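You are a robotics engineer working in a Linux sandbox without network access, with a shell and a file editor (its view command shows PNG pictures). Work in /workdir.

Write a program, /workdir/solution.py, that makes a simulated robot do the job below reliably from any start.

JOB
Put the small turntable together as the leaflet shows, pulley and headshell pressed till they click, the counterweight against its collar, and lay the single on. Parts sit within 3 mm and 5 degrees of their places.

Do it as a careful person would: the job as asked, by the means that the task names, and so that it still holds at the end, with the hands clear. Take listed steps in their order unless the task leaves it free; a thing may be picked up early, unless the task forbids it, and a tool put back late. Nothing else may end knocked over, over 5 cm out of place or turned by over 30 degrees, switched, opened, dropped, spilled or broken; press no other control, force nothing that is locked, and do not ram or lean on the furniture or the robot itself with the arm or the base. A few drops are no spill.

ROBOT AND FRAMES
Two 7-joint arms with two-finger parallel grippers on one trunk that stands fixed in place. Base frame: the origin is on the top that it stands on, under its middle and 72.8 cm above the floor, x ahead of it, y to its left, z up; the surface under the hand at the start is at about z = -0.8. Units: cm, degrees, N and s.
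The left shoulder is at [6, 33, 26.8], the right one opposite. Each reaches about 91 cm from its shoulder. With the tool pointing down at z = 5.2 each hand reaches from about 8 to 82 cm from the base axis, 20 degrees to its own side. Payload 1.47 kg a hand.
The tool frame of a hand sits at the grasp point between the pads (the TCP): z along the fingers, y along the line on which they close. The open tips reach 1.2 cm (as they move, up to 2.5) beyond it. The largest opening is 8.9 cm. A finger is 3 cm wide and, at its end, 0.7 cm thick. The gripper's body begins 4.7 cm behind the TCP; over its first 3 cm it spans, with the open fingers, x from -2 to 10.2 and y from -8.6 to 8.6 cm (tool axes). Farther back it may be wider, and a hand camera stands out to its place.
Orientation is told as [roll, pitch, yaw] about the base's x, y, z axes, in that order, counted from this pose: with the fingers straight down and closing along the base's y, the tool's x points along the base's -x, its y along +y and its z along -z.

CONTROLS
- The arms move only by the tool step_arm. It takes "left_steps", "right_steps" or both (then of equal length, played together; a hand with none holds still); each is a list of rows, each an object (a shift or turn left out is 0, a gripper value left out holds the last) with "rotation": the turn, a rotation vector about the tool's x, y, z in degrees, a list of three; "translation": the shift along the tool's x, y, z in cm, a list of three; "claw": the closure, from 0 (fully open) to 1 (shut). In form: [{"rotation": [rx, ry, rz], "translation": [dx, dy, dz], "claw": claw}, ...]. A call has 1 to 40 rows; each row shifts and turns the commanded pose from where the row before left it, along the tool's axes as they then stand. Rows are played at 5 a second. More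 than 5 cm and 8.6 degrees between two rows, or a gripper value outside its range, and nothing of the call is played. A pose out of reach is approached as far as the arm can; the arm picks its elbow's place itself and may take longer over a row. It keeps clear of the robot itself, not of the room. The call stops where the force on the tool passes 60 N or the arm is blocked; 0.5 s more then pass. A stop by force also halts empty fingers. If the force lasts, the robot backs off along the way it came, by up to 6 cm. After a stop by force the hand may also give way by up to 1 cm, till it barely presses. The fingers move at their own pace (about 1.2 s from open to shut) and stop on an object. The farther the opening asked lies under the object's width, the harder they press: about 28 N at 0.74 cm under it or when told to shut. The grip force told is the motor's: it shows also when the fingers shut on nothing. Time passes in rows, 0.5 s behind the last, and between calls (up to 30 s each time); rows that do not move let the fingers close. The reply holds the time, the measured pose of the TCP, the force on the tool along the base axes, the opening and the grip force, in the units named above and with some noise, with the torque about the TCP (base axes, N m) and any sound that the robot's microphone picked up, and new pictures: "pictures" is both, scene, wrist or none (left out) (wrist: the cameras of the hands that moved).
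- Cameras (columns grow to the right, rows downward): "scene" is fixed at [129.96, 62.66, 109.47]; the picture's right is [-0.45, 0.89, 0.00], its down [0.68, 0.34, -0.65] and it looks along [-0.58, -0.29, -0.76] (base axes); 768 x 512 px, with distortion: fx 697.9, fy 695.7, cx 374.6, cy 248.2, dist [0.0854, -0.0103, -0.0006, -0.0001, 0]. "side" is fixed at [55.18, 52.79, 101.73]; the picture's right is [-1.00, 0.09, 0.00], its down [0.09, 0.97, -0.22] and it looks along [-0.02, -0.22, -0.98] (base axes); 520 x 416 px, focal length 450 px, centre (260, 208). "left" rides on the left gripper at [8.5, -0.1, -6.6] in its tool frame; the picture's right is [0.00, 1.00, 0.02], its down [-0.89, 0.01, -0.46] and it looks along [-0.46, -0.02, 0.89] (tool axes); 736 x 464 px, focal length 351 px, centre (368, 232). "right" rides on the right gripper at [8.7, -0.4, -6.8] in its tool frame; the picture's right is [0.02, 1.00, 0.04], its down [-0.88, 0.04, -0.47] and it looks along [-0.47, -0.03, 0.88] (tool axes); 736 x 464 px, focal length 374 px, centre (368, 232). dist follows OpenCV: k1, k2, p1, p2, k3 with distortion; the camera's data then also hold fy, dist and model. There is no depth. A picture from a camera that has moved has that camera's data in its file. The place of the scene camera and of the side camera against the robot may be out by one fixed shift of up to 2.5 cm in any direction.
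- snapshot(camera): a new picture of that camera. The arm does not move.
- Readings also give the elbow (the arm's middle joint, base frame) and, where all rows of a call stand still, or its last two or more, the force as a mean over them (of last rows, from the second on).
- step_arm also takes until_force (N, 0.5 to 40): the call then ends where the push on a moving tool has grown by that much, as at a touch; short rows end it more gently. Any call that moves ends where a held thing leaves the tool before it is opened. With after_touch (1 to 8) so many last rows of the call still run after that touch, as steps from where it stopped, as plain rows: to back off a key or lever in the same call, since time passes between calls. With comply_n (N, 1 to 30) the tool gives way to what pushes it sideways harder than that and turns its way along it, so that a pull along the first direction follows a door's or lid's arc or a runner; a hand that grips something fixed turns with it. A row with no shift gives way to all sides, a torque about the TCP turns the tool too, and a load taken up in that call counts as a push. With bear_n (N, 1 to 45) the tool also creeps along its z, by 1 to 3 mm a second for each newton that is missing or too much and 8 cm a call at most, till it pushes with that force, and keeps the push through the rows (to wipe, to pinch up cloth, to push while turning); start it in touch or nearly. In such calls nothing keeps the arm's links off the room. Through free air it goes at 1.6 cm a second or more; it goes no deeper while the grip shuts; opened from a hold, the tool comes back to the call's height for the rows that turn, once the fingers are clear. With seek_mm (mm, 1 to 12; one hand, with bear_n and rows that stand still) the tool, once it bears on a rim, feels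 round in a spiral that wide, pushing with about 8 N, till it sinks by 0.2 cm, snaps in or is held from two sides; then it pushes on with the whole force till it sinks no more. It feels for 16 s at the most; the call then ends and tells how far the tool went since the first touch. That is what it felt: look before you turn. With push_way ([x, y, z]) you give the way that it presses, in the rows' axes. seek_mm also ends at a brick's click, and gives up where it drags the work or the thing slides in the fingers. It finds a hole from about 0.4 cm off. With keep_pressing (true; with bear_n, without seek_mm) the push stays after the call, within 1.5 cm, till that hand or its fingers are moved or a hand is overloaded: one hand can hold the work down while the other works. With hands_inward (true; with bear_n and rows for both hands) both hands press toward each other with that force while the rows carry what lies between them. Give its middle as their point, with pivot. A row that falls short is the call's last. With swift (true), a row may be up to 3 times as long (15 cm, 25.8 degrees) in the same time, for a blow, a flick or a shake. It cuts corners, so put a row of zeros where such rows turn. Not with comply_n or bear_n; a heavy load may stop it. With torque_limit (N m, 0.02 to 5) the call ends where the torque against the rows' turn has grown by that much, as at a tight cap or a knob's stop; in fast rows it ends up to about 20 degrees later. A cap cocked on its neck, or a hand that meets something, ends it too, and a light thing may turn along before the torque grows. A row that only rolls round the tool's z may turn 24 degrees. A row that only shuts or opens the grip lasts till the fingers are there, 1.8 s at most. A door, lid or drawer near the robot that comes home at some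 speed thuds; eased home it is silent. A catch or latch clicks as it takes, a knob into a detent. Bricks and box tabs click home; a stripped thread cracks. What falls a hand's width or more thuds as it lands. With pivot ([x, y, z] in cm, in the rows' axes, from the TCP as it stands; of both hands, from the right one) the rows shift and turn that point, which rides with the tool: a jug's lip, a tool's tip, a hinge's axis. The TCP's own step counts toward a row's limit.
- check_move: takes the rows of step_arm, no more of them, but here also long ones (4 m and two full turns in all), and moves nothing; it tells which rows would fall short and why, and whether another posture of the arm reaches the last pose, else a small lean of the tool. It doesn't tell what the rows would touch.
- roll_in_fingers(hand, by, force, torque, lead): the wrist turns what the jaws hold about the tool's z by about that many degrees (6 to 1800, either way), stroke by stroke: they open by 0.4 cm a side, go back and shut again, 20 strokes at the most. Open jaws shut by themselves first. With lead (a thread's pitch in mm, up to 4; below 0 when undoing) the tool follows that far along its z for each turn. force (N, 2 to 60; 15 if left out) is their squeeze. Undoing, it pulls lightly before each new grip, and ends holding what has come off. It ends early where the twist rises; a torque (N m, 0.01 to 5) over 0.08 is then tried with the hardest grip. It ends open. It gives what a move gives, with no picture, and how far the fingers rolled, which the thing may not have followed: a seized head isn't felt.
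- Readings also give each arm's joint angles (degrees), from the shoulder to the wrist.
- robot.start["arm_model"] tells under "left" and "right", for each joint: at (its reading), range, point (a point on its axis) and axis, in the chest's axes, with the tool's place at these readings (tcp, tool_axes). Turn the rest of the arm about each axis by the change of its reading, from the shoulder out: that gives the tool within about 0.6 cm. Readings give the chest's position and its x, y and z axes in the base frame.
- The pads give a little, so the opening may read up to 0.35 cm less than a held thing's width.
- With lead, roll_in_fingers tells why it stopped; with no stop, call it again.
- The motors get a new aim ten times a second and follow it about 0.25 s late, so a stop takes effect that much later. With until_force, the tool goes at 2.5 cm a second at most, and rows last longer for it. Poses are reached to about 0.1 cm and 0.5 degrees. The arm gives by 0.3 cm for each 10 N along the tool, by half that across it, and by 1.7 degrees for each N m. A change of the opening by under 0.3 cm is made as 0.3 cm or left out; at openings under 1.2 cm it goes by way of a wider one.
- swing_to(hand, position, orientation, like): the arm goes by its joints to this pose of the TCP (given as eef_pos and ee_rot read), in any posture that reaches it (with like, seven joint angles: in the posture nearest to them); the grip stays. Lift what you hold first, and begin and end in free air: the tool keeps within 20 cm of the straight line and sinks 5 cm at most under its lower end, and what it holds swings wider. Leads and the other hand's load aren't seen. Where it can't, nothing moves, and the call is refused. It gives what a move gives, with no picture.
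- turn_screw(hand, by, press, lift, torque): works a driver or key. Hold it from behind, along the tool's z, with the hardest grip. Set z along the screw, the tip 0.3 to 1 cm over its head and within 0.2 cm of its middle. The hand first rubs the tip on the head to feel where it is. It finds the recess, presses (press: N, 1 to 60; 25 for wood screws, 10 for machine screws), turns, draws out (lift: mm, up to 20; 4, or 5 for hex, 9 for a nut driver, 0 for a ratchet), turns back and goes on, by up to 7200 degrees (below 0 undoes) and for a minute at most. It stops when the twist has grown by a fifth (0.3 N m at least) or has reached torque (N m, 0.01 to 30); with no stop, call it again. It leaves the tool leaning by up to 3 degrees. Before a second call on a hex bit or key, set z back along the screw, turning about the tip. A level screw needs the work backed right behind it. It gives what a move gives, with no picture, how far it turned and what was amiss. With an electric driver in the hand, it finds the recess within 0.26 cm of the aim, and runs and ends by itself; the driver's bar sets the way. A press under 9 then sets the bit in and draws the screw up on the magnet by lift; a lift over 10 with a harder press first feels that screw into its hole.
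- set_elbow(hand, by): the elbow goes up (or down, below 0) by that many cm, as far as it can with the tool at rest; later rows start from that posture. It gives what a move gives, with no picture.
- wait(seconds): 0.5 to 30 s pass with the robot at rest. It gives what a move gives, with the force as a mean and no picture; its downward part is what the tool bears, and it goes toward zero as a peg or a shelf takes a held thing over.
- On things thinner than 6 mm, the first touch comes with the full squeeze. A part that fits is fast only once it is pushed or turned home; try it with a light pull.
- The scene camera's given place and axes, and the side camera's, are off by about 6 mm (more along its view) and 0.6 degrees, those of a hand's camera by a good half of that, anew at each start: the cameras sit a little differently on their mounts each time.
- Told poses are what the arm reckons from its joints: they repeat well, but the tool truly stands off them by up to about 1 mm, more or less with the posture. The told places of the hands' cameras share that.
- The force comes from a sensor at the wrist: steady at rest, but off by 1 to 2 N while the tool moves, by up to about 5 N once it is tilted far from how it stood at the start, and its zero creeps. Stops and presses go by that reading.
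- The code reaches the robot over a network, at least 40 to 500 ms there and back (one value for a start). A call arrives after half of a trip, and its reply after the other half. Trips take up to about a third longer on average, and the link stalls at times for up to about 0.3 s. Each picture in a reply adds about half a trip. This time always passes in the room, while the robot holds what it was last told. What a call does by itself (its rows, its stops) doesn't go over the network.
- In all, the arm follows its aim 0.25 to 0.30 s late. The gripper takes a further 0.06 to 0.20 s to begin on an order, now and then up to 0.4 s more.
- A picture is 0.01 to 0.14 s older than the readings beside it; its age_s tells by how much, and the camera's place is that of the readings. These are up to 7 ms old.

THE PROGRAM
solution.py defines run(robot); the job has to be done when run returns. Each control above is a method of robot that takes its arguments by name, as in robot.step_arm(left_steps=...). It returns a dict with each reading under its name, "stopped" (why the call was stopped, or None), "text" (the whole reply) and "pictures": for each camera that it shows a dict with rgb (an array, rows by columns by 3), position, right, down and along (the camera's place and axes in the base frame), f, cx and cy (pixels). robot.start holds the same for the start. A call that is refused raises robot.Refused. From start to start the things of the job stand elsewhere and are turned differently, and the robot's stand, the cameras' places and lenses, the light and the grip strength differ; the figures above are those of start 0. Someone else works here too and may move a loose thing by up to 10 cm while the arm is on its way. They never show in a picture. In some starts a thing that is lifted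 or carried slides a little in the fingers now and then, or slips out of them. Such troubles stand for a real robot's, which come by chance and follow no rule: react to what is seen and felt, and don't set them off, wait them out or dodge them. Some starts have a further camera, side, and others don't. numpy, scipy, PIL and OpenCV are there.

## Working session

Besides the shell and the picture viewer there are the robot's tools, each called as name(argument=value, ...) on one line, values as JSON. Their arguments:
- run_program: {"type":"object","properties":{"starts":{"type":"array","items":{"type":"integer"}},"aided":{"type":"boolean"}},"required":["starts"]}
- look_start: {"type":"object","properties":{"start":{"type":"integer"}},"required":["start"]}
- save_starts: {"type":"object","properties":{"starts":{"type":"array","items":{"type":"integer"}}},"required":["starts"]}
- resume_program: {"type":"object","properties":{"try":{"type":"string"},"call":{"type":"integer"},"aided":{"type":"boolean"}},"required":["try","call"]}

Start 0 reads:
clock: 0.0
left_eef_pos: [40.0, 50.07, 26.38]
left_ee_rot: [0.0, 0.0, 0.0]
left_contact_force: [0.0, 0.0, 0.0]
left_moment: [0.0, 0.0, 0.0]
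left_width: 8.89
left_grip_force: 0.0
left_joint angles: [-57.7, -21.0, 27.3, 129.5, 10.1, 69.6, 144.5]
left_elbow: [4.7, 26.5, 55.8]
right_eef_pos: [39.1, 3.03, 28.75]
right_ee_rot: [0.2, 0.1, -0.2]
right_contact_force: [0.0, 0.0, 0.0]
right_moment: [0.0, 0.0, 0.0]
right_width: 8.89
right_grip_force: 0.0
right_joint angles: [38.0, 2.1, 9.5, 104.7, -0.2, 73.2, -132.2]
right_elbow: [10.4, -28.49, 55.89]
chest position: [0.0, -0.01, 26.8]
chest axes: [[1.0, 0.0003, 0.0], [-0.0003, 1.0, 0.0], [0.0, 0.0, 1.0]]
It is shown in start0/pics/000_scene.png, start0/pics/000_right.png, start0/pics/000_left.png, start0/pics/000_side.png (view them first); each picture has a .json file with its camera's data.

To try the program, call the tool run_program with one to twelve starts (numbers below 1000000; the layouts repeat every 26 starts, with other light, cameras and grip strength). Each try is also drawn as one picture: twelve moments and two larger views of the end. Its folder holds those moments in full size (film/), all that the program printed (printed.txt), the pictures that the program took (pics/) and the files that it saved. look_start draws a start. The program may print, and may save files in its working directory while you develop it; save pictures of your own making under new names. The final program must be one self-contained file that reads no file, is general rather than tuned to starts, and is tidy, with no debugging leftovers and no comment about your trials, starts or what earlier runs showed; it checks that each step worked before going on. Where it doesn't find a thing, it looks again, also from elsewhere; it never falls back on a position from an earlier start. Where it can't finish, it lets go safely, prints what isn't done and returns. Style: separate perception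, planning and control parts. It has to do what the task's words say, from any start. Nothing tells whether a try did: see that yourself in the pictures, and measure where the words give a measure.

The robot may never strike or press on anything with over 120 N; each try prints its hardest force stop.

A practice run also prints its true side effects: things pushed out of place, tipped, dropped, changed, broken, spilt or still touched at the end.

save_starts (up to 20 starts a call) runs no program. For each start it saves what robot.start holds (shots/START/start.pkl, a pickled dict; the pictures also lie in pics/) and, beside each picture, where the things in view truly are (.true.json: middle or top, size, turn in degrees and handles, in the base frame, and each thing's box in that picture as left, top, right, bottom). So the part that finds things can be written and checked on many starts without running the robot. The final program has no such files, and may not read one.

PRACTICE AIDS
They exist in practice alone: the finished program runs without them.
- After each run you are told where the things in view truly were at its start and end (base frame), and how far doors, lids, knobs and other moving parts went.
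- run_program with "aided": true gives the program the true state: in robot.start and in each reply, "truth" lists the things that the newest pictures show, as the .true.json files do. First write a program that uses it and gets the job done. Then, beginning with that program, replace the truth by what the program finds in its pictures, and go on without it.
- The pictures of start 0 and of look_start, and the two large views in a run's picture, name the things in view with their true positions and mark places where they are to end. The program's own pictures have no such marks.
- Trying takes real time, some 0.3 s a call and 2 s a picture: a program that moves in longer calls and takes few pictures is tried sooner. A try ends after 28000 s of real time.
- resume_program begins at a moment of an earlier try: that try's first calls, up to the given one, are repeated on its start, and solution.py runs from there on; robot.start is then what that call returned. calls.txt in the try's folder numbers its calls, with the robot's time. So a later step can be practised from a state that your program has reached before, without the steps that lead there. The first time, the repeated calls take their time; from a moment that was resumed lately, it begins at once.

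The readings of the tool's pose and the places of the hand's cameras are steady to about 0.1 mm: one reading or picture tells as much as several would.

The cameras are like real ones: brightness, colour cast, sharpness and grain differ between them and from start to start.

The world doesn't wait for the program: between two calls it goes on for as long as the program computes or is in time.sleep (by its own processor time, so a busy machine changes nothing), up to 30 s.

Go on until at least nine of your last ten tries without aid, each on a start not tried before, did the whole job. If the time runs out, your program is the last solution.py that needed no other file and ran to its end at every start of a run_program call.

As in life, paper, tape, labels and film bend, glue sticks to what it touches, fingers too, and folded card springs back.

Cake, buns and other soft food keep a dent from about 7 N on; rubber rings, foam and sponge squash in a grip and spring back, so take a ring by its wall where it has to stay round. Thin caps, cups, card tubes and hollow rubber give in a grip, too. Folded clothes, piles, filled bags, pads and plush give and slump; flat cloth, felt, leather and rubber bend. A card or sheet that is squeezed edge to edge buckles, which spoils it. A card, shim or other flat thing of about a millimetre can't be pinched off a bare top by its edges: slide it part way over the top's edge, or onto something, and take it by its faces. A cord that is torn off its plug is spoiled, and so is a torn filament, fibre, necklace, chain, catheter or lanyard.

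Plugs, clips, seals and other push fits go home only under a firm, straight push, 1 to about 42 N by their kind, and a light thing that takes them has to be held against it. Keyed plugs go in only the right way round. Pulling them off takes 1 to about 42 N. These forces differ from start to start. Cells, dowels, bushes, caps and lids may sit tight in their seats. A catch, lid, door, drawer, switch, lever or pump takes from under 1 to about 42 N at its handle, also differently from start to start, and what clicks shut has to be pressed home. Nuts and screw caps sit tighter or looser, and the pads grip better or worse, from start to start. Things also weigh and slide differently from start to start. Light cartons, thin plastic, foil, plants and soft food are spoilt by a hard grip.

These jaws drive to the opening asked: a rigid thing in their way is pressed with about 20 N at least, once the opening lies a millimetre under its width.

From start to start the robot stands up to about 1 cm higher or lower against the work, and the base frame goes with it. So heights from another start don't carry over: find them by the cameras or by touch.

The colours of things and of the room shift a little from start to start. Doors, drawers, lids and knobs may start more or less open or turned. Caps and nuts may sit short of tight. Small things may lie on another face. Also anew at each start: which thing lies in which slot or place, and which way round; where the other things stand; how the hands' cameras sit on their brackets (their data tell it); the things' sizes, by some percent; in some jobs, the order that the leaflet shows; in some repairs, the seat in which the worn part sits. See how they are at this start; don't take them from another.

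```bash
cd /workdir && ls -laR . | head -50 && cat start0/pics/*.json; nproc; free -g; python3 -c "import cv2, numpy, scipy; print(cv2.__version__, numpy.__version__, scipy.__version__)"; pip list 2>/dev/null
```

```text
.:
total 16
drwxr-xr-x  4 agent agent 4096 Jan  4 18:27 .
drwxr-xr-x 22 root  root  4096 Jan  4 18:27 ..
drwxr-xr-x  2 agent agent 4096 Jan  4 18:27 pics
drwxr-xr-x  3 agent agent 4096 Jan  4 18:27 start0

./pics:
total 8
drwxr-xr-x 2 agent agent 4096 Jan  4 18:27 .
drwxr-xr-x 4 agent agent 4096 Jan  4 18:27 ..

./start0:
total 12
drwxr-xr-x 3 agent agent 4096 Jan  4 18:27 .
drwxr-xr-x 4 agent agent 4096 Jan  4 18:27 ..
drwxr-xr-x 2 agent agent 4096 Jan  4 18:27 pics

./start0/pics:
total 1804
drwxr-xr-x 2 agent agent   4096 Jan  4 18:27 .
drwxr-xr-x 3 agent agent   4096 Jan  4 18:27 ..
-rw-r--r-- 1 agent agent    195 Jan  1  1970 000_left.json
-rw-r--r-- 1 agent agent 416869 Jan  1  1970 000_left.png
-rw-r--r-- 1 agent agent    195 Jan  1  1970 000_right.json
-rw-r--r-- 1 agent agent 427951 Jan  1  1970 000_right.png
-rw-r--r-- 1 agent agent    276 Jan  1  1970 000_scene.json
-rw-r--r-- 1 agent agent 625034 Jan  1  1970 000_scene.png
-rw-r--r-- 1 agent agent    195 Jan  1  1970 000_side.json
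-rw-r--r-- 1 agent agent 346168 Jan  1  1970 000_side.png
{"position": [31.46, 49.93, 32.9], "right": [0.0009, 0.9998, -0.0184], "down": [0.8876, 0.0077, 0.4606], "along": [0.4606, -0.0167, -0.8875], "f": 350.6, "cx": 368.0, "cy": 232.0, "age_s": 0.023}{"position": [30.45, 2.61, 35.62], "right": [-0.016, 0.9992, -0.0369], "down": [0.8844, 0.0315, 0.4658], "along": [0.4665, -0.0251, -0.8841], "f": 373.8, "cx": 368.0, "cy": 232.0, "age_s": 0.015}{"position": [129.96, 62.66, 109.47], "right": [-0.4532, 0.8914, 0.0], "down": [0.6778, 0.3446, -0.6495], "along": [-0.579, -0.2944, -0.7603], "f": 697.9, "cx": 374.6, "cy": 248.2, "fy": 695.7, "dist": [0.0854, -0.0103, -0.0006, -0.0001, 0], "model": "radial", "age_s": 0.034}{"position": [55.18, 52.79, 101.73], "right": [-0.9959, 0.0906, 0.0], "down": [0.0883, 0.9711, -0.2219], "along": [-0.0201, -0.221, -0.9751], "f": 450.5, "cx": 260.0, "cy": 208.0, "age_s": 0.047}2
               total        used        free      shared  buff/cache   available
Mem:               3           0           3           0           0           3
Swap:              0           0           0
4.12.0 2.3.5 1.16.1
```

View /workdir/start0/pics/000_scene.png

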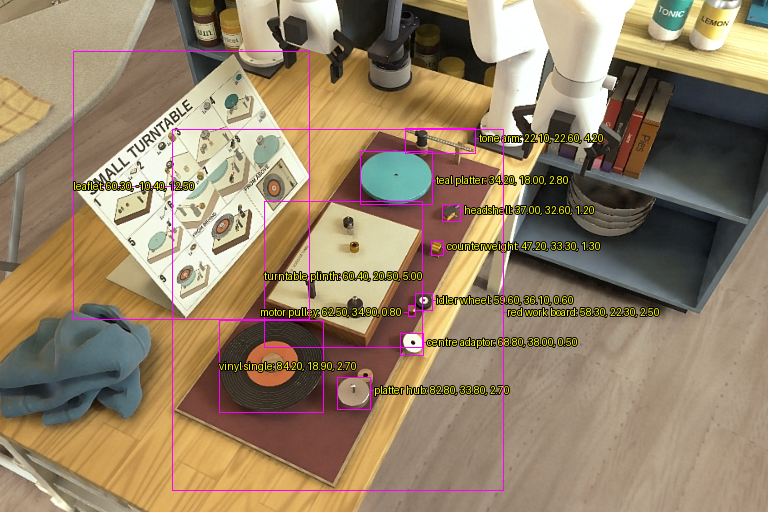

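View /workdir/start0/pics/000_right.png

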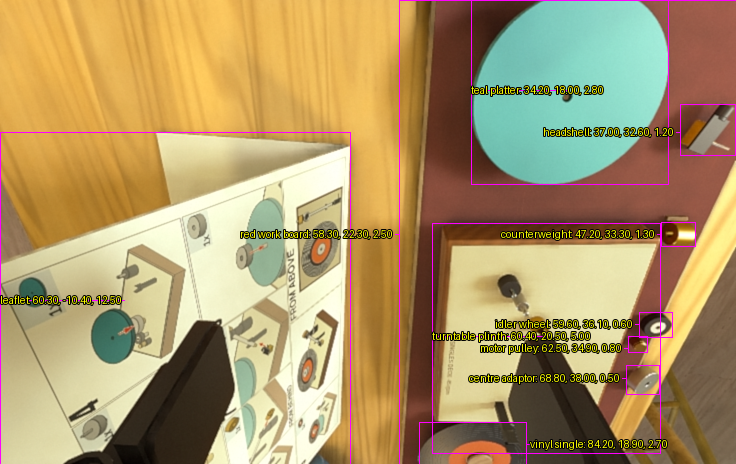

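View /workdir/start0/pics/000_left.png

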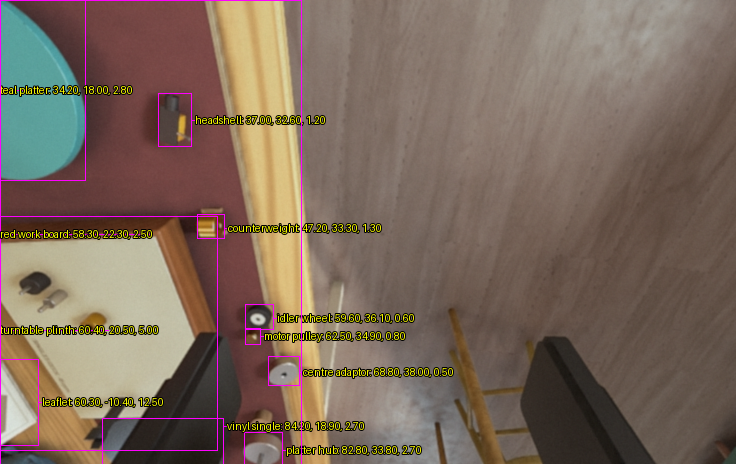

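View /workdir/start0/pics/000_side.png

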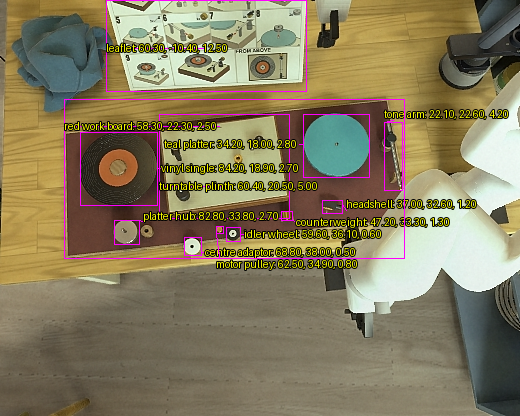

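save_starts(starts=[0,1,2,3,4,5,6,7,8,9,10,11,12])

```text
shots/0: start.pkl, pics/000_scene.true.json, pics/000_right.true.json, pics/000_left.true.json, pics/000_side.true.json
shots/1: start.pkl, pics/000_scene.true.json, pics/000_right.true.json, pics/000_left.true.json, pics/000_side.true.json
shots/2: start.pkl, pics/000_scene.true.json, pics/000_right.true.json, pics/000_left.true.json, pics/000_side.true.json
shots/3: start.pkl, pics/000_scene.true.json, pics/000_right.true.json, pics/000_left.true.json, pics/000_side.true.json
shots/4: start.pkl, pics/000_scene.true.json, pics/000_right.true.json, pics/000_left.true.json, pics/000_side.true.json
shots/5: start.pkl, pics/000_scene.true.json, pics/000_right.true.json, pics/000_left.true.json, pics/000_side.true.json
shots/6: start.pkl, pics/000_scene.true.json, pics/000_right.true.json, pics/000_left.true.json, pics/000_side.true.json
shots/7: start.pkl, pics/000_scene.true.json, pics/000_right.true.json, pics/000_left.true.json, pics/000_side.true.json
shots/8: start.pkl, pics/000_scene.true.json, pics/000_right.true.json, pics/000_left.true.json, pics/000_side.true.json
shots/9: start.pkl, pics/000_scene.true.json, pics/000_right.true.json, pics/000_left.true.json, pics/000_side.true.json
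shots/10: start.pkl, pics/000_scene.true.json, pics/000_right.true.json, pics/000_left.true.json, pics/000_side.true.json
shots/11: start.pkl, pics/000_scene.true.json, pics/000_right.true.json, pics/000_left.true.json, pics/000_side.true.json
shots/12: start.pkl, pics/000_scene.true.json, pics/000_right.true.json, pics/000_left.true.json, pics/000_side.true.json
```

look_start(start=1)

```text
clock: 0.0
left_eef_pos: [41.75, 48.59, 26.6]
left_ee_rot: [-0.1, 0.0, 0.0]
left_contact_force: [0.0, 0.0, 0.0]
left_moment: [0.0, 0.0, 0.0]
left_width: 8.89
left_grip_force: 0.0
left_joint angles: [-41.9, -17.3, 16.4, 127.6, 5.2, 69.2, 151.9]
left_elbow: [4.11, 29.3, 56.29]
right_eef_pos: [38.99, 3.24, 28.4]
right_ee_rot: [0.0, 0.0, 0.0]
right_contact_force: [0.0, 0.0, 0.0]
right_moment: [0.0, 0.0, 0.0]
right_width: 8.89
right_grip_force: 0.0
right_joint angles: [40.2, 2.3, 7.7, 105.1, -0.3, 72.7, -132.1]
right_elbow: [10.41, -28.39, 55.88]
chest position: [-0.01, 0.01, 26.79]
chest axes: [[1.0, 0.0002, 0.0], [-0.0002, 1.0, 0.0], [0.0, 0.0, 1.0]]
pictures: runs/002_start1/pics/000_scene.png, runs/002_start1/pics/000_right.png, runs/002_start1/pics/000_left.png, runs/002_start1/pics/000_side.png
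```

```bash
cd /workdir && ls -R shots/0 runs; cat shots/0/pics/000_scene.true.json; python3 -c "
import pickle
d=pickle.load(open('shots/0/start.pkl','rb'))
for k,v in d.items():
    if k=='pictures':
        for c,p in v.items():
            print(c,{a:(b if a!='rgb' else b.shape) for a,b in p.items()})
    else: print(k,repr(v))
"
```

```text
runs:
002_start1

runs/002_start1:
pics

runs/002_start1/pics:
000_left.json
000_left.png
000_right.json
000_right.png
000_scene.json
000_scene.png
000_side.json
000_side.png

shots/0:
pics
start.pkl

shots/0/pics:
000_left.json
000_left.png
000_left.true.json
000_right.json
000_right.png
000_right.true.json
000_scene.json
000_scene.png
000_scene.true.json
000_side.json
000_side.png
000_side.true.json
{"time_s": 0.0, "things": [{"name": "turntable plinth", "centre": [60.4, 20.5, 5.0], "size": [27.0, 20.0, 9.8], "yaw": 3.0, "tilt": 0, "foot_top_z": [0.1, 9.9], "box": [264, 201, 422, 347]}, {"name": "idler wheel", "centre": [59.6, 36.1, 0.6], "size": [3.0, 3.0, 1.0], "yaw": -173.0, "tilt": 0, "foot_top_z": [0.1, 1.1], "box": [415, 293, 432, 310]}, {"name": "platter hub", "centre": [82.8, 33.8, 2.7], "size": [5.2, 5.2, 5.2], "yaw": -99.0, "tilt": 0, "foot_top_z": [0.1, 5.3], "box": [337, 377, 370, 409]}, {"name": "teal platter", "centre": [34.2, 18.0, 2.8], "size": [15.0, 15.0, 1.0], "yaw": 49.0, "tilt": 0, "foot_top_z": [2.3, 3.3], "box": [360, 151, 432, 204]}, {"name": "tone arm", "centre": [22.1, 22.6, 4.2], "size": [2.2, 3.0, 16.0], "yaw": -179.0, "tilt": 90, "foot_top_z": [2.7, 5.7], "box": [405, 128, 475, 153]}, {"name": "counterweight", "centre": [47.2, 33.3, 1.3], "size": [2.4, 2.4, 1.6], "yaw": 180.0, "tilt": 90, "foot_top_z": [0.1, 2.6], "box": [431, 241, 443, 255]}, {"name": "centre adaptor", "centre": [68.8, 38.0, 0.5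], "size": [3.7, 3.7, 1.4], "yaw": 60.0, "tilt": 20, "foot_top_z": [-1.0, 2.1], "box": [400, 333, 423, 355]}, {"name": "vinyl single", "centre": [84.2, 18.9, 2.7], "size": [17.5, 17.5, 0.2], "yaw": 180.0, "tilt": 0, "foot_top_z": [2.6, 2.8], "box": [219, 320, 323, 412]}, {"name": "motor pulley", "centre": [62.5, 34.9, 0.8], "size": [1.4, 1.4, 1.4], "yaw": 59.0, "tilt": 0, "foot_top_z": [0.1, 1.5], "box": [408, 305, 415, 316]}, {"name": "headshell", "centre": [37.0, 32.6, 1.2], "size": [3.0, 2.2, 4.2], "yaw": 72.0, "tilt": 90, "foot_top_z": [0.1, 2.3], "box": [442, 204, 460, 221]}, {"name": "leaflet", "centre": [60.3, -10.4, 12.5], "size": [42.0, 19.3, 26.5], "yaw": 178.0, "tilt": 0, "foot_top_z": [-0.8, 25.8], "box": [73, 51, 309, 319]}, {"name": "red work board", "centre": [58.3, 22.3, 2.5], "size": [78.0, 30.0, 6.5], "yaw": -179.0, "tilt": 0, "foot_top_z": [-0.8, 5.7], "box": [172, 129, 503, 490]}]}stopped None
text 'clock: 0.0\nleft_eef_pos: [40.0, 50.07, 26.38]\nleft_ee_rot: [0.0, 0.0, 0.0]\nleft_contact_force: [0.0, 0.0, 0.0]\nleft_moment: [0.0, 0.0, 0.0]\nleft_width: 8.89\nleft_grip_force: 0.0\nleft_joint angles: [-57.7, -21.0, 27.3, 129.5, 10.1, 69.6, 144.5]\nleft_elbow: [4.7, 26.5, 55.8]\nright_eef_pos: [39.1, 3.03, 28.75]\nright_ee_rot: [0.2, 0.1, -0.2]\nright_contact_force: [0.0, 0.0, 0.0]\nright_moment: [0.0, 0.0, 0.0]\nright_width: 8.89\nright_grip_force: 0.0\nright_joint angles: [38.0, 2.1, 9.5, 104.7, -0.2, 73.2, -132.2]\nright_elbow: [10.4, -28.49, 55.89]\nchest position: [0.0, -0.01, 26.8]\nchest axes: [[1.0, 0.0003, 0.0], [-0.0003, 1.0, 0.0], [0.0, 0.0, 1.0]]'
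clock 0.0
left_eef_pos [40.0, 50.07, 26.38]
left_ee_rot [0.0, 0.0, 0.0]
left_contact_force [0.0, 0.0, 0.0]
left_moment [0.0, 0.0, 0.0]
left_width 8.89
left_grip_force 0.0
left_joint angles [-57.7, -21.0, 27.3, 129.5, 10.1, 69.6, 144.5]
left_elbow [4.7, 26.5, 55.8]
right_eef_pos [39.1, 3.03, 28.75]
right_ee_rot [0.2, 0.1, -0.2]
right_contact_force [0.0, 0.0, 0.0]
right_moment [0.0, 0.0, 0.0]
right_width 8.89
right_grip_force 0.0
right_joint angles [38.0, 2.1, 9.5, 104.7, -0.2, 73.2, -132.2]
right_elbow [10.4, -28.49, 55.89]
chest position [0.0, -0.01, 26.8]
chest axes [[1.0, 0.0003, 0.0], [-0.0003, 1.0, 0.0], [0.0, 0.0, 1.0]]
scene {'position': array([129.96,  62.66, 109.47]), 'right': array([-0.4532,  0.8914,  0.    ]), 'down': array([ 0.6778,  0.3446, -0.6495]), 'along': array([-0.579 , -0.2944, -0.7603]), 'f': 697.9, 'cx': 374.6, 'cy': 248.2, 'fy': 695.7, 'dist': array([ 0.0854, -0.0103, -0.0006, -0.0001,  0.    ]), 'model': 'radial', 'age_s': 0.034, 'rgb': (512, 768, 3)}
right {'position': array([30.45,  2.61, 35.62]), 'right': array([-0.016 ,  0.9992, -0.0369]), 'down': array([0.8844, 0.0315, 0.4658]), 'along': array([ 0.4665, -0.0251, -0.8841]), 'f': 373.8, 'cx': 368.0, 'cy': 232.0, 'age_s': 0.015, 'rgb': (464, 736, 3)}
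left {'position': array([31.46, 49.93, 32.9 ]), 'right': array([ 9.000e-04,  9.998e-01, -1.840e-02]), 'down': array([0.8876, 0.0077, 0.4606]), 'along': array([ 0.4606, -0.0167, -0.8875]), 'f': 350.6, 'cx': 368.0, 'cy': 232.0, 'age_s': 0.023, 'rgb': (464, 736, 3)}
side {'position': array([ 55.18,  52.79, 101.73]), 'right': array([-0.9959,  0.0906,  0.    ]), 'down': array([ 0.0883,  0.9711, -0.2219]), 'along': array([-0.0201, -0.221 , -0.9751]), 'f': 450.5, 'cx': 260.0, 'cy': 208.0, 'age_s': 0.047, 'rgb': (416, 520, 3)}
arm_model {'left': {'at': [-57.71, -20.98, 27.28, 129.48, 10.09, 69.65, 144.46], 'range': [[-175.0, 175.0], [-116.0, 118.0], [-175.0, 175.0], [-3.0, 181.0], [-175.0, 175.0], [-95.0, 178.0], [-175.0, 175.0]], 'point': [[6.0, 33.0, 0.0], [6.0, 33.0, 0.0], [0.4, 24.13, 27.36], [4.76, 26.53, 29.03], [33.84, 45.63, 24.27], [33.84, 45.63, 24.27], [40.02, 50.05, 14.57]], 'axis': [[0.0, 0.0, -1.0], [-0.8454, 0.5342, 0.0], [0.1913, 0.3027, -0.9337], [-0.5227, 0.8366, 0.1641], [-0.7629, -0.5449, 0.348], [-0.5813, 0.8137, -0.0001], [0.0001, 0.0002, 1.0]], 'slides': [False, False, False, False, False, False, False], 'tcp': [40.02, 50.04, -0.41], 'tool_axes': [[-1.0, -0.0001, 0.0001], [-0.0001, 1.0, -0.0002], [-0.0001, -0.0002, -1.0]]}, 'right': {'at': [38.05, 2.07, 9.46, 104.74, -0.17, 73.18, -132.19], 'range': [[-175.0, 175.0], [-116.0, 118.0], [-175.0, 175.0], [-3.0, 181.0], [-175.0, 175.0], [-95.0, 178.0], [-175.0, 175.0]], 'point': [[6.0, -33.0, 0.0], [6.0, -33.0, 0.0], [6.83, -32.35, 29.28], [10.38, -28.48, 29.1], [34.03, -2.64, 26.63], [34.03, -2.64, 26.63], [39.14, 2.99, 16.93]], 'axis': [[0.0, 0.0, 1.0], [-0.6163, 0.7875, 0.0], [0.0285, 0.0223, 0.9993], [-0.7373, 0.6755, 0.006], [0.6455, 0.7071, -0.2888], [-0.7379, 0.6749, 0.0032], [-0.0019, 0.0026, -1.0]], 'slides':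 [False, False, False, False, False, False, False], 'tcp': [39.11, 3.03, 1.95], 'tool_axes': [[-1.0, 0.0046, 0.0019], [0.0046, 1.0, 0.0026], [-0.0019, 0.0026, -1.0]]}}
```

View /workdir/runs/002_start1/pics/000_scene.png

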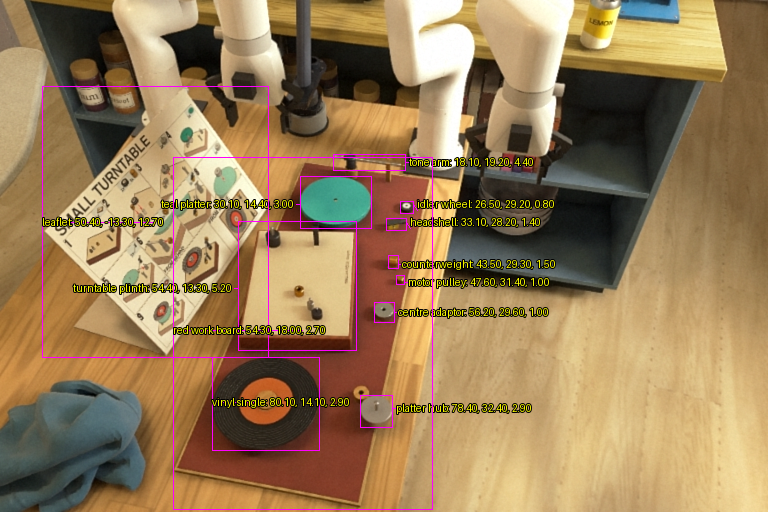

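```bash
cd /workdir && cat > tbl.py <<'E'
import json,sys,glob,pickle
import numpy as np
S=sorted(int(p.split('/')[1]) for p in glob.glob('shots/*/start.pkl'))
T={}
for s in S:
    T[s]={}
    for f in glob.glob(f'shots/{s}/pics/*.true.json'):
        for t in json.load(open(f))['things']: T[s][t['name']]=t
for n in T[0]:
    print(n)
    for s in S:
        t=T[s].get(n)
        if not t: print('  ',s,None); continue
        b=T[s]['red work board']; a=np.radians(b['yaw']+180); d=np.array(t['centre'])-b['centre']
        l=[d[0]*np.cos(a)+d[1]*np.sin(a),-d[0]*np.sin(a)+d[1]*np.cos(a)]
        print('  ',s,t['centre'],t['size'],t['yaw'],t['tilt'],t['foot_top_z'],'local',np.round(l,1))
for s in S:
    d=pickle.load(open(f'shots/{s}/start.pkl','rb'))
    print(s,list(d['pictures']),d['pictures']['scene']['position'],d['pictures']['scene']['f'],d['left_eef_pos'],d['right_eef_pos'], [n for n in T[s] if n not in T[0]])
E
python3 tbl.py
python3 -c "
import cv2,numpy as np
for k in range(2):
  ims=[cv2.imread(f'shots/{s}/pics/000_scene.png') for s in range(1+6*k,7+6*k)]
  cv2.imwrite(f'pics/m{k}.png',np.vstack([np.hstack(ims[i:i+2]) for i in (0,2,4)]))
"
```

```text
turntable plinth
   0 [60.4, 20.5, 5.0] [27.0, 20.0, 9.8] 3.0 0 [0.1, 9.9] local [ 2.1 -1.8]
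   1 [54.4, 13.3, 5.2] [27.0, 20.0, 9.8] -170.0 0 [0.3, 10.1] local [ 0.1 -4.7]
   2 [53.5, 18.2, 5.3] [27.0, 20.0, 9.8] -163.0 0 [0.4, 10.2] local [ 0.  -4.9]
   3 [57.2, 10.0, 5.2] [27.0, 20.0, 9.8] 170.0 0 [0.3, 10.1] local [-1.2 -5.1]
   4 [56.7, 17.8, 5.4] [27.0, 20.0, 9.8] -169.0 0 [0.5, 10.3] local [-1.9 -4.4]
   5 [58.5, 12.6, 5.4] [27.0, 20.0, 9.8] 172.0 0 [0.5, 10.3] local [-1.2 -4.9]
   6 [55.1, 10.8, 5.3] [27.0, 20.0, 9.8] 174.0 0 [0.4, 10.2] local [-1.4 -5.5]
   7 [56.4, 17.7, 4.9] [27.0, 20.0, 9.8] 178.0 0 [0.0, 9.8] local [-1.4 -3.8]
   8 [57.3, 9.9, 5.4] [27.0, 20.0, 9.8] -170.0 0 [0.5, 10.3] local [-1.  -3.1]
   9 [53.8, 11.4, 5.3] [27.0, 20.0, 9.8] 176.0 0 [0.4, 10.2] local [-1.2 -5.8]
   10 [55.6, 16.9, 4.9] [27.0, 20.0, 9.8] -166.0 0 [0.0, 9.8] local [-1.1 -2.4]
   11 [54.2, 10.8, 5.5] [27.0, 20.0, 9.8] 177.0 0 [0.6, 10.4] local [-0.6 -4.4]
   12 [54.5, 24.0, 4.9] [27.0, 20.0, 9.8] 172.0 0 [0.0, 9.8] local [-1.7 -5.1]
idler wheel
   0 [59.6, 36.1, 0.6] [3.0, 3.0, 1.0] -173.0 0 [0.1, 1.1] local [ 1.5 13.8]
   1 [26.5, 29.2, 0.8] [3.0, 3.0, 1.0] 129.0 0 [0.3, 1.3] local [-27.8  11.2]
   2 [55.8, 37.2, 0.9] [3.0, 3.0, 1.0] 162.0 0 [0.4, 1.4] local [ 3.3 13.9]
   3 [49.7, 33.8, -0.1] [3.0, 3.0, 1.0] 36.0 0 [-0.6, 0.4] local [-9.1 18.5]
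   4 [74.4, 38.0, 1.0] [3.0, 3.0, 1.0] 31.0 0 [0.5, 1.5] local [18.2 13.5]
   5 [60.6, 29.6, 1.0] [3.0, 3.0, 1.0] 97.0 0 [0.5, 1.5] local [ 1.5 12.1]
   6 [57.2, 30.0, 0.9] [3.0, 3.0, 1.0] -36.0 0 [0.4, 1.4] local [ 0.  13.8]
   7 [57.1, 37.2, 0.1] [3.0, 3.0, 1.0] 81.0 21 [-1.0, 1.2] local [-1.1 15.7]
   8 [33.1, 24.1, 1.0] [3.0, 3.0, 1.0] -85.0 0 [0.5, 1.5] local [-26.4   8.9]
   9 [49.0, 33.3, 0.5] [3.0, 3.0, 1.0] 0.0 23 [-0.5, 1.6] local [-7.5 15.7]
   10 [73.8, 26.5, 0.5] [3.0, 3.0, 1.0] -40.0 0 [0.0, 1.0] local [18.   5.2]
   11 [54.6, 33.7, 0.2] [3.0, 3.0, 1.0] 145.0 0 [-0.3, 0.7] local [-2.2 18.5]
   12 [61.2, 42.7, 0.5] [3.0, 3.0, 1.0] -125.0 0 [0.0, 1.0] local [ 6.9 12.8]
platter hub
   0 [82.8, 33.8, 2.7] [5.2, 5.2, 5.2] -99.0 0 [0.1, 5.3] local [24.7 11.1]
   1 [78.4, 32.4, 2.9] [5.2, 5.2, 5.2] 0.0 0 [0.3, 5.5] local [24.1 14.4]
   2 [79.5, 38.2, 3.0] [5.2, 5.2, 5.2] 153.0 0 [0.4, 5.6] local [27.1 13.7]
   3 [79.2, 25.9, 2.9] [5.2, 5.2, 5.2] 179.0 0 [0.3, 5.5] local [20.5 11.2]
   4 [81.9, 37.3, 3.1] [5.2, 5.2, 5.2] 143.0 0 [0.5, 5.7] local [25.5 11.9]
   5 [83.4, 32.2, 3.1] [5.2, 5.2, 5.2] 179.0 0 [0.5, 5.7] local [24.4 13.9]
   6 [77.5, 31.2, 2.1] [5.2, 5.2, 5.2] 142.0 55 [-2.3, 6.5] local [20.3 15.7]
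   7 [64.0, 31.5, 2.6] [5.2, 5.2, 5.2] -123.0 0 [0.0, 5.2] local [ 5.9 10.1]
   8 [78.0, 25.5, 3.1] [5.2, 5.2, 5.2] 168.0 0 [0.5, 5.7] local [18.2 14.2]
   9 [84.7, 25.9, 3.0] [5.2, 5.2, 5.2] 90.0 0 [0.4, 5.6] local [28.6 10.8]
   10 [82.1, 31.3, 2.6] [5.2, 5.2, 5.2] -56.0 0 [0.0, 5.2] local [26.8  9.1]
   11 [85.7, 26.4, 3.2] [5.2, 5.2, 5.2] -175.0 0 [0.6, 5.8] local [29.4 13.9]
   12 [81.9, 46.1, 2.6] [5.2, 5.2, 5.2] -144.0 0 [0.0, 5.2] local [27.8 14. ]
teal platter
   0 [34.2, 18.0, 2.8] [15.0, 15.0, 1.0] 49.0 0 [2.3, 3.3] local [-24.2  -3.9]
   1 [30.1, 14.4, 3.0] [15.0, 15.0, 1.0] 53.0 0 [2.5, 3.5] local [-24.2  -3.6]
   2 [29.2, 18.1, 3.1] [15.0, 15.0, 1.0] 101.0 0 [2.6, 3.6] local [-24.2  -3.7]
   3 [34.3, 11.8, 3.0] [15.0, 15.0, 1.0] 12.0 0 [2.5, 3.5] local [-24.1  -3.7]
   4 [34.4, 15.8, 3.2] [15.0, 15.0, 1.0] 117.0 0 [2.7, 3.7] local [-24.2  -3.7]
   5 [35.5, 12.8, 3.2] [15.0, 15.0, 1.0] 128.0 0 [2.7, 3.7] local [-24.1  -3.9]
   6 [32.4, 13.3, 3.1] [15.0, 15.0, 1.0] 82.0 0 [2.6, 3.6] local [-24.2  -3.7]
   7 [33.6, 18.0, 2.7] [15.0, 15.0, 1.0] -138.0 0 [2.2, 3.2] local [-24.2  -3.9]
   8 [34.2, 11.4, 3.2] [15.0, 15.0, 1.0] -95.0 0 [2.7, 3.7] local [-24.2  -3.6]
   9 [31.0, 15.2, 3.1] [15.0, 15.0, 1.0] -76.0 0 [2.6, 3.6] local [-24.2  -3.6]
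   10 [32.7, 13.3, 2.7] [15.0, 15.0, 1.0] -133.0 0 [2.2, 3.2] local [-24.2  -3.6]
   11 [30.8, 13.2, 3.3] [15.0, 15.0, 1.0] -76.0 0 [2.8, 3.8] local [-24.1  -4. ]
   12 [32.0, 23.2, 2.7] [15.0, 15.0, 1.0] -12.0 0 [2.2, 3.2] local [-24.2  -3.6]
tone arm
   0 [22.1, 22.6, 4.2] [2.2, 3.0, 16.0] -179.0 90 [2.7, 5.7] local [-36.2   0.9]
   1 [18.1, 19.2, 4.4] [2.2, 3.0, 16.0] 180.0 90 [2.9, 5.9] local [-36.2   1.2]
   2 [17.0, 22.3, 4.5] [2.2, 3.0, 16.0] -177.0 90 [3.0, 6.0] local [-36.2   1.1]
   3 [22.4, 16.8, 4.3] [2.2, 3.0, 16.0] 179.0 90 [2.8, 5.9] local [-36.1   1.1]
   4 [21.9, 19.3, 4.6] [2.2, 3.0, 16.0] -173.0 90 [3.1, 6.1] local [-36.2   1.3]
   5 [23.3, 17.1, 4.6] [2.2, 3.0, 16.0] -178.0 90 [3.1, 6.1] local [-36.2   0.9]
   6 [20.5, 18.5, 4.5] [2.2, 3.0, 16.0] 178.0 90 [2.9, 6.0] local [-36.3   1. ]
   7 [21.7, 23.0, 4.1] [2.2, 3.0, 16.0] 179.0 90 [2.6, 5.6] local [-36.2   0.9]
   8 [22.7, 17.3, 4.5] [2.2, 3.0, 16.0] 175.0 90 [3.0, 6.1] local [-36.1   1.3]
   9 [19.4, 20.9, 4.5] [2.2, 3.0, 16.0] 176.0 90 [3.0, 6.0] local [-36.2   1.3]
   10 [20.3, 16.9, 4.1] [2.2, 3.0, 16.0] -174.0 90 [2.6, 5.6] local [-36.2   1.3]
   11 [19.2, 19.0, 4.6] [2.2, 3.0, 16.0] 175.0 90 [3.1, 6.2] local [-36.2   0.7]
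   12 [19.6, 26.7, 4.1] [2.2, 3.0, 16.0] -174.0 90 [2.6, 5.6] local [-36.2   1.2]
counterweight
   0 [47.2, 33.3, 1.3] [2.4, 2.4, 1.6] 180.0 90 [0.1, 2.6] local [-10.9  11.2]
   1 [43.5, 29.3, 1.5] [2.4, 2.4, 1.6] 180.0 90 [0.2, 2.8] local [-10.8  11.3]
   2 [41.7, 33.7, 1.6] [2.4, 2.4, 1.6] -177.0 90 [0.4, 2.9] local [-10.9  11.2]
   3 [47.8, 26.5, 1.4] [2.4, 2.4, 1.6] 179.0 90 [0.2, 2.7] local [-10.9  11.2]
   4 [45.9, 32.3, 1.7] [2.4, 2.4, 1.6] -173.0 90 [0.4, 3.0] local [-10.8  11.3]
   5 [48.2, 28.3, 1.7] [2.4, 2.4, 1.6] -178.0 90 [0.4, 3.0] local [-10.9  11.2]
   6 [46.2, 27.8, 1.6] [2.4, 2.4, 1.6] 178.0 90 [0.3, 2.8] local [-10.9  11.2]
   7 [47.1, 32.8, 1.2] [2.4, 2.4, 1.6] 179.0 90 [-0.1, 2.5] local [-11.   11.1]
   8 [48.0, 27.3, 1.6] [2.4, 2.4, 1.6] 103.0 90 [0.3, 3.0] local [-11.8  13.4]
   9 [45.4, 29.1, 1.6] [2.4, 2.4, 1.6] 176.0 90 [0.3, 2.9] local [-10.8  11.3]
   10 [44.4, 29.5, 1.2] [2.4, 2.4, 1.6] -174.0 90 [-0.1, 2.5] local [-10.9  11.3]
   11 [45.2, 27.1, 1.7] [2.4, 2.4, 1.6] 175.0 90 [0.5, 3.0] local [-11.   11.1]
   12 [43.7, 39.4, 1.2] [2.4, 2.4, 1.6] -174.0 90 [-0.1, 2.5] local [-10.9  11.3]
centre adaptor
   0 [68.8, 38.0, 0.5] [3.7, 3.7, 1.4] 60.0 20 [-1.0, 2.1] local [10.8 15.5]
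   1 [56.2, 29.6, 1.0] [3.7, 3.7, 1.4] 62.0 0 [0.3, 1.7] local [ 1.9 11.6]
   2 [71.5, 39.5, 0.8] [3.7, 3.7, 1.4] 79.0 21 [-0.6, 2.3] local [19.1 15.4]
   3 [69.7, 25.0, 1.0] [3.7, 3.7, 1.4] -62.0 0 [0.3, 1.7] local [11.  10.1]
   4 [67.9, 35.2, 1.2] [3.7, 3.7, 1.4] -29.0 0 [0.5, 1.9] local [11.4 11.5]
   5 [69.2, 29.0, 1.2] [3.7, 3.7, 1.4] 153.0 0 [0.5, 1.9] local [10.1 11.2]
   6 [69.6, 26.0, 1.1] [3.7, 3.7, 1.4] 33.0 0 [0.4, 1.8] local [12.6 10.2]
   7 [85.4, 37.3, 0.3] [3.7, 3.7, 1.4] -103.0 16 [-1.0, 1.6] local [27.2 16.3]
   8 [55.3, 25.5, 1.2] [3.7, 3.7, 1.4] -75.0 0 [0.5, 1.9] local [-4.4 12.3]
   9 [68.3, 32.1, 0.7] [3.7, 3.7, 1.4] 49.0 18 [-0.7, 2.2] local [11.8 15.9]
   10 [69.8, 32.2, 0.7] [3.7, 3.7, 1.4] 167.0 0 [0.0, 1.4] local [14.7 11.3]
   11 [63.0, 26.1, 1.3] [3.7, 3.7, 1.4] -25.0 0 [0.6, 2.0] local [ 6.8 11.6]
   12 [72.5, 36.3, 0.7] [3.7, 3.7, 1.4] -1.0 0 [0.0, 1.4] local [17.4  5.2]
vinyl single
   0 [84.2, 18.9, 2.7] [17.5, 17.5, 0.2] 180.0 0 [2.6, 2.8] local [25.8 -3.9]
   1 [80.1, 14.1, 2.9] [17.5, 17.5, 0.2] 169.0 0 [2.8, 3.0] local [25.8 -3.9]
   2 [79.1, 20.5, 3.0] [17.5, 17.5, 0.2] 15.0 0 [2.9, 3.1] local [25.7 -4. ]
   3 [84.3, 10.8, 2.8] [17.5, 17.5, 0.2] -4.0 0 [2.8, 2.9] local [25.9 -3.8]
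   4 [84.0, 21.4, 3.1] [17.5, 17.5, 0.2] 29.0 0 [3.0, 3.2] local [25.7 -4.2]
   5 [85.5, 14.7, 3.1] [17.5, 17.5, 0.2] 2.0 0 [3.0, 3.2] local [25.9 -3.7]
   6 [82.3, 11.5, 2.9] [17.5, 17.5, 0.2] -168.0 0 [2.9, 3.0] local [25.7 -3.8]
   7 [83.6, 17.4, 2.6] [17.5, 17.5, 0.2] 14.0 0 [2.5, 2.7] local [25.8 -3.7]
   8 [84.0, 6.7, 3.0] [17.5, 17.5, 0.2] 1.0 0 [3.0, 3.1] local [25.8 -4. ]
   9 [80.9, 11.4, 3.0] [17.5, 17.5, 0.2] -179.0 0 [2.9, 3.1] local [25.8 -3.9]
   10 [82.4, 18.2, 2.6] [17.5, 17.5, 0.2] -8.0 0 [2.5, 2.7] local [25.7 -3.9]
   11 [80.6, 9.2, 3.1] [17.5, 17.5, 0.2] 157.0 0 [3.1, 3.2] local [25.8 -3.7]
   12 [81.8, 28.1, 2.6] [17.5, 17.5, 0.2] -3.0 0 [2.5, 2.7] local [25.8 -3.9]
motor pulley
   0 [62.5, 34.9, 0.8] [1.4, 1.4, 1.4] 59.0 0 [0.1, 1.5] local [ 4.4 12.5]
   1 [47.6, 31.4, 1.0] [1.4, 1.4, 1.4] -2.0 0 [0.3, 1.7] local [-6.7 13.4]
   2 [47.7, 36.2, 1.1] [1.4, 1.4, 1.4] -124.0 0 [0.4, 1.8] local [-4.8 13.4]
   3 [53.3, 26.0, 1.0] [1.4, 1.4, 1.4] -41.0 0 [0.3, 1.7] local [-5.4 10.8]
   4 [61.0, 37.3, 1.2] [1.4, 1.4, 1.4] -143.0 0 [0.5, 1.9] local [ 4.8 14.4]
   5 [57.4, 28.1, 1.2] [1.4, 1.4, 1.4] -134.0 0 [0.5, 1.9] local [-1.7 10.7]
   6 [48.9, 29.9, 1.1] [1.4, 1.4, 1.4] 99.0 0 [0.4, 1.8] local [-8.3 13.4]
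   7 [50.3, 31.9, 0.7] [1.4, 1.4, 1.4] 150.0 0 [0.0, 1.4] local [-7.8 10.3]
   8 [53.5, 31.4, 0.3] [1.4, 1.4, 1.4] 143.0 0 [-0.4, 1.0] local [-6.7 18. ]
   9 [60.7, 33.0, 0.2] [1.4, 1.4, 1.4] -160.0 0 [-0.5, 0.9] local [ 4.2 16.2]
   10 [50.0, 29.1, 0.7] [1.4, 1.4, 1.4] -20.0 0 [0.0, 1.4] local [-5.4 10.3]
   11 [59.2, 25.9, 1.3] [1.4, 1.4, 1.4] 37.0 0 [0.6, 2.0] local [ 3.  11.1]
   12 [46.5, 41.8, 0.7] [1.4, 1.4, 1.4] -3.0 0 [0.0, 1.4] local [-7.8 13.4]
headshell
   0 [37.0, 32.6, 1.2] [3.0, 2.2, 4.2] 72.0 90 [0.1, 2.3] local [-21.1  10.7]
   1 [33.1, 28.2, 1.4] [3.0, 2.2, 4.2] 24.0 90 [0.3, 2.5] local [-21.2  10.2]
   2 [31.2, 31.7, 1.5] [3.0, 2.2, 4.2] -88.0 90 [0.4, 2.6] local [-21.5   9.7]
   3 [39.0, 25.3, 1.3] [3.0, 2.2, 4.2] -142.0 90 [0.3, 2.4] local [-19.7   9.9]
   4 [37.5, 32.7, 1.6] [3.0, 2.2, 4.2] 55.0 90 [0.5, 2.7] local [-19.1  12.7]
   5 [39.1, 30.3, 1.6] [3.0, 2.2, 4.2] 84.0 90 [0.5, 2.7] local [-19.9  13.5]
   6 [35.3, 28.2, 1.4] [3.0, 2.2, 4.2] -20.0 90 [0.4, 2.5] local [-21.8  11.2]
   7 [38.1, 31.4, 1.1] [3.0, 2.2, 4.2] 115.0 90 [0.0, 2.2] local [-20.    9.6]
   8 [39.0, 27.1, 1.5] [3.0, 2.2, 4.2] 143.0 90 [0.5, 2.6] local [-20.8  12.4]
   9 [37.5, 29.9, 1.5] [3.0, 2.2, 4.2] -65.0 90 [0.4, 2.6] local [-18.7  11.5]
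   10 [36.6, 28.0, 1.1] [3.0, 2.2, 4.2] -154.0 90 [0.0, 2.2] local [-18.8  10.6]
   11 [36.2, 30.1, 1.6] [3.0, 2.2, 4.2] -82.0 90 [0.6, 2.7] local [-20.2  13.3]
   12 [36.6, 36.4, 1.1] [3.0, 2.2, 4.2] -138.0 90 [0.0, 2.2] local [-18.3   9.1]
leaflet
   0 [60.3, -10.4, 12.5] [42.0, 19.3, 26.5] 178.0 0 [-0.8, 25.8] local [  1.4 -32.7]
   1 [50.4, -13.3, 12.7] [42.0, 19.3, 26.5] 171.0 0 [-0.6, 25.9] local [ -3.9 -31.3]
   2 [53.8, -4.3, 12.8] [42.0, 19.3, 26.5] -178.0 0 [-0.5, 26.1] local [ -0.8 -27.4]
   3 [57.3, -15.3, 12.6] [42.0, 19.3, 26.5] 175.0 0 [-0.6, 25.9] local [ -0.7 -30.4]
   4 [62.3, -9.2, 12.9] [42.0, 19.3, 26.5] -167.0 0 [-0.4, 26.2] local [  0.4 -31.9]
   5 [62.4, -15.7, 12.9] [42.0, 19.3, 26.5] -172.0 0 [-0.4, 26.1] local [  1.7 -33.3]
   6 [51.7, -17.1, 12.7] [42.0, 19.3, 26.5] 179.0 0 [-0.5, 26.0] local [ -3.8 -33.5]
   7 [44.0, -9.8, 12.4] [42.0, 19.3, 26.5] -176.0 0 [-0.9, 25.6] local [-13.4 -31.5]
   8 [56.1, -18.8, 12.8] [42.0, 19.3, 26.5] 176.0 0 [-0.4, 26.1] local [  0.3 -31.8]
   9 [41.6, -12.8, 12.8] [42.0, 19.3, 26.5] 176.0 0 [-0.5, 26.0] local [-11.7 -30.8]
   10 [50.9, -13.9, 12.4] [42.0, 19.3, 26.5] 176.0 0 [-0.9, 25.7] local [ -9.  -32.5]
   11 [43.8, -14.6, 12.9] [42.0, 19.3, 26.5] 169.0 0 [-0.3, 26.2] local [ -8.8 -30.6]
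   12 [53.9, -1.0, 12.4] [42.0, 19.3, 26.5] -168.0 0 [-0.9, 25.6] local [ -5.  -29.9]
red work board
   0 [58.3, 22.3, 2.5] [78.0, 30.0, 6.5] -179.0 0 [-0.8, 5.7] local [0. 0.]
   1 [54.3, 18.0, 2.7] [78.0, 30.0, 6.5] 180.0 0 [-0.6, 5.9] local [0. 0.]
   2 [53.2, 23.1, 2.8] [78.0, 30.0, 6.5] -177.0 0 [-0.5, 6.0] local [0. 0.]
   3 [58.5, 15.1, 2.6] [78.0, 30.0, 6.5] 179.0 0 [-0.6, 5.9] local [0. 0.]
   4 [58.0, 22.4, 2.9] [78.0, 30.0, 6.5] -173.0 0 [-0.4, 6.1] local [0. 0.]
   5 [59.5, 17.5, 2.9] [78.0, 30.0, 6.5] -178.0 0 [-0.4, 6.1] local [0. 0.]
   6 [56.7, 16.2, 2.7] [78.0, 30.0, 6.5] 178.0 0 [-0.5, 6.0] local [0. 0.]
   7 [57.9, 21.5, 2.4] [78.0, 30.0, 6.5] 179.0 0 [-0.9, 5.6] local [0. 0.]
   8 [58.6, 12.9, 2.8] [78.0, 30.0, 6.5] 175.0 0 [-0.4, 6.1] local [0. 0.]
   9 [55.4, 17.1, 2.8] [78.0, 30.0, 6.5] 176.0 0 [-0.5, 6.0] local [0. 0.]
   10 [56.4, 19.4, 2.4] [78.0, 30.0, 6.5] -174.0 0 [-0.9, 5.6] local [0. 0.]
   11 [55.2, 15.1, 2.9] [78.0, 30.0, 6.5] 175.0 0 [-0.3, 6.2] local [0. 0.]
   12 [55.7, 29.3, 2.4] [78.0, 30.0, 6.5] -174.0 0 [-0.9, 5.6] local [0. 0.]
0 ['scene', 'right', 'left', 'side'] [129.96  62.66 109.47] 697.9 [40.0, 50.07, 26.38] [39.1, 3.03, 28.75] []
1 ['scene', 'right', 'left', 'side'] [137.1   41.32 105.14] 698.2 [41.75, 48.59, 26.6] [38.99, 3.24, 28.4] []
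2 ['scene', 'right', 'left', 'side'] [100.    66.9   79.07] 520.6 [35.87, 49.7, 35.31] [46.26, -0.5, 32.64] []
3 ['scene', 'right', 'left', 'side'] [14.46 77.92 65.05] 619.3 [32.52, 32.92, 36.3] [38.88, -4.56, 27.82] []
4 ['scene', 'right', 'left', 'side'] [110.3   75.92  64.46] 544.8 [38.65, 51.09, 31.5] [46.3, 0.43, 34.62] []
5 ['scene', 'right', 'left', 'side'] [115.4   70.17  60.07] 621.4 [37.32, 38.41, 29.6] [56.44, -7.16, 27.44] []
6 ['scene', 'right', 'left', 'side'] [115.85  55.47  68.71] 528.2 [39.08, 36.42, 27.89] [51.94, -1.16, 27.93] []
7 ['scene', 'right', 'left', 'side'] [116.17  72.14 114.74] 677.4 [40.94, 49.25, 28.46] [53.26, -2.54, 27.27] []
8 ['scene', 'right', 'left', 'side'] [117.35  30.44  79.03] 466.3 [35.83, 36.52, 31.8] [39.0, -3.51, 31.54] []
9 ['scene', 'right', 'left', 'side'] [108.26  36.23  84.53] 474.5 [39.0, 34.27, 32.1] [46.21, -2.26, 26.85] []
10 ['scene', 'right', 'left', 'side'] [128.1   45.03  59.56] 536.6 [40.16, 46.5, 31.43] [46.26, -0.59, 29.25] []
11 ['scene', 'right', 'left', 'side'] [123.1   54.31  64.22] 582.8 [39.33, 41.14, 32.63] [46.24, -0.88, 36.61] []
12 ['scene', 'right', 'left', 'side'] [109.86  73.39  69.08] 522.1 [41.01, 49.26, 28.09] [38.76, 5.57, 29.4] []
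```

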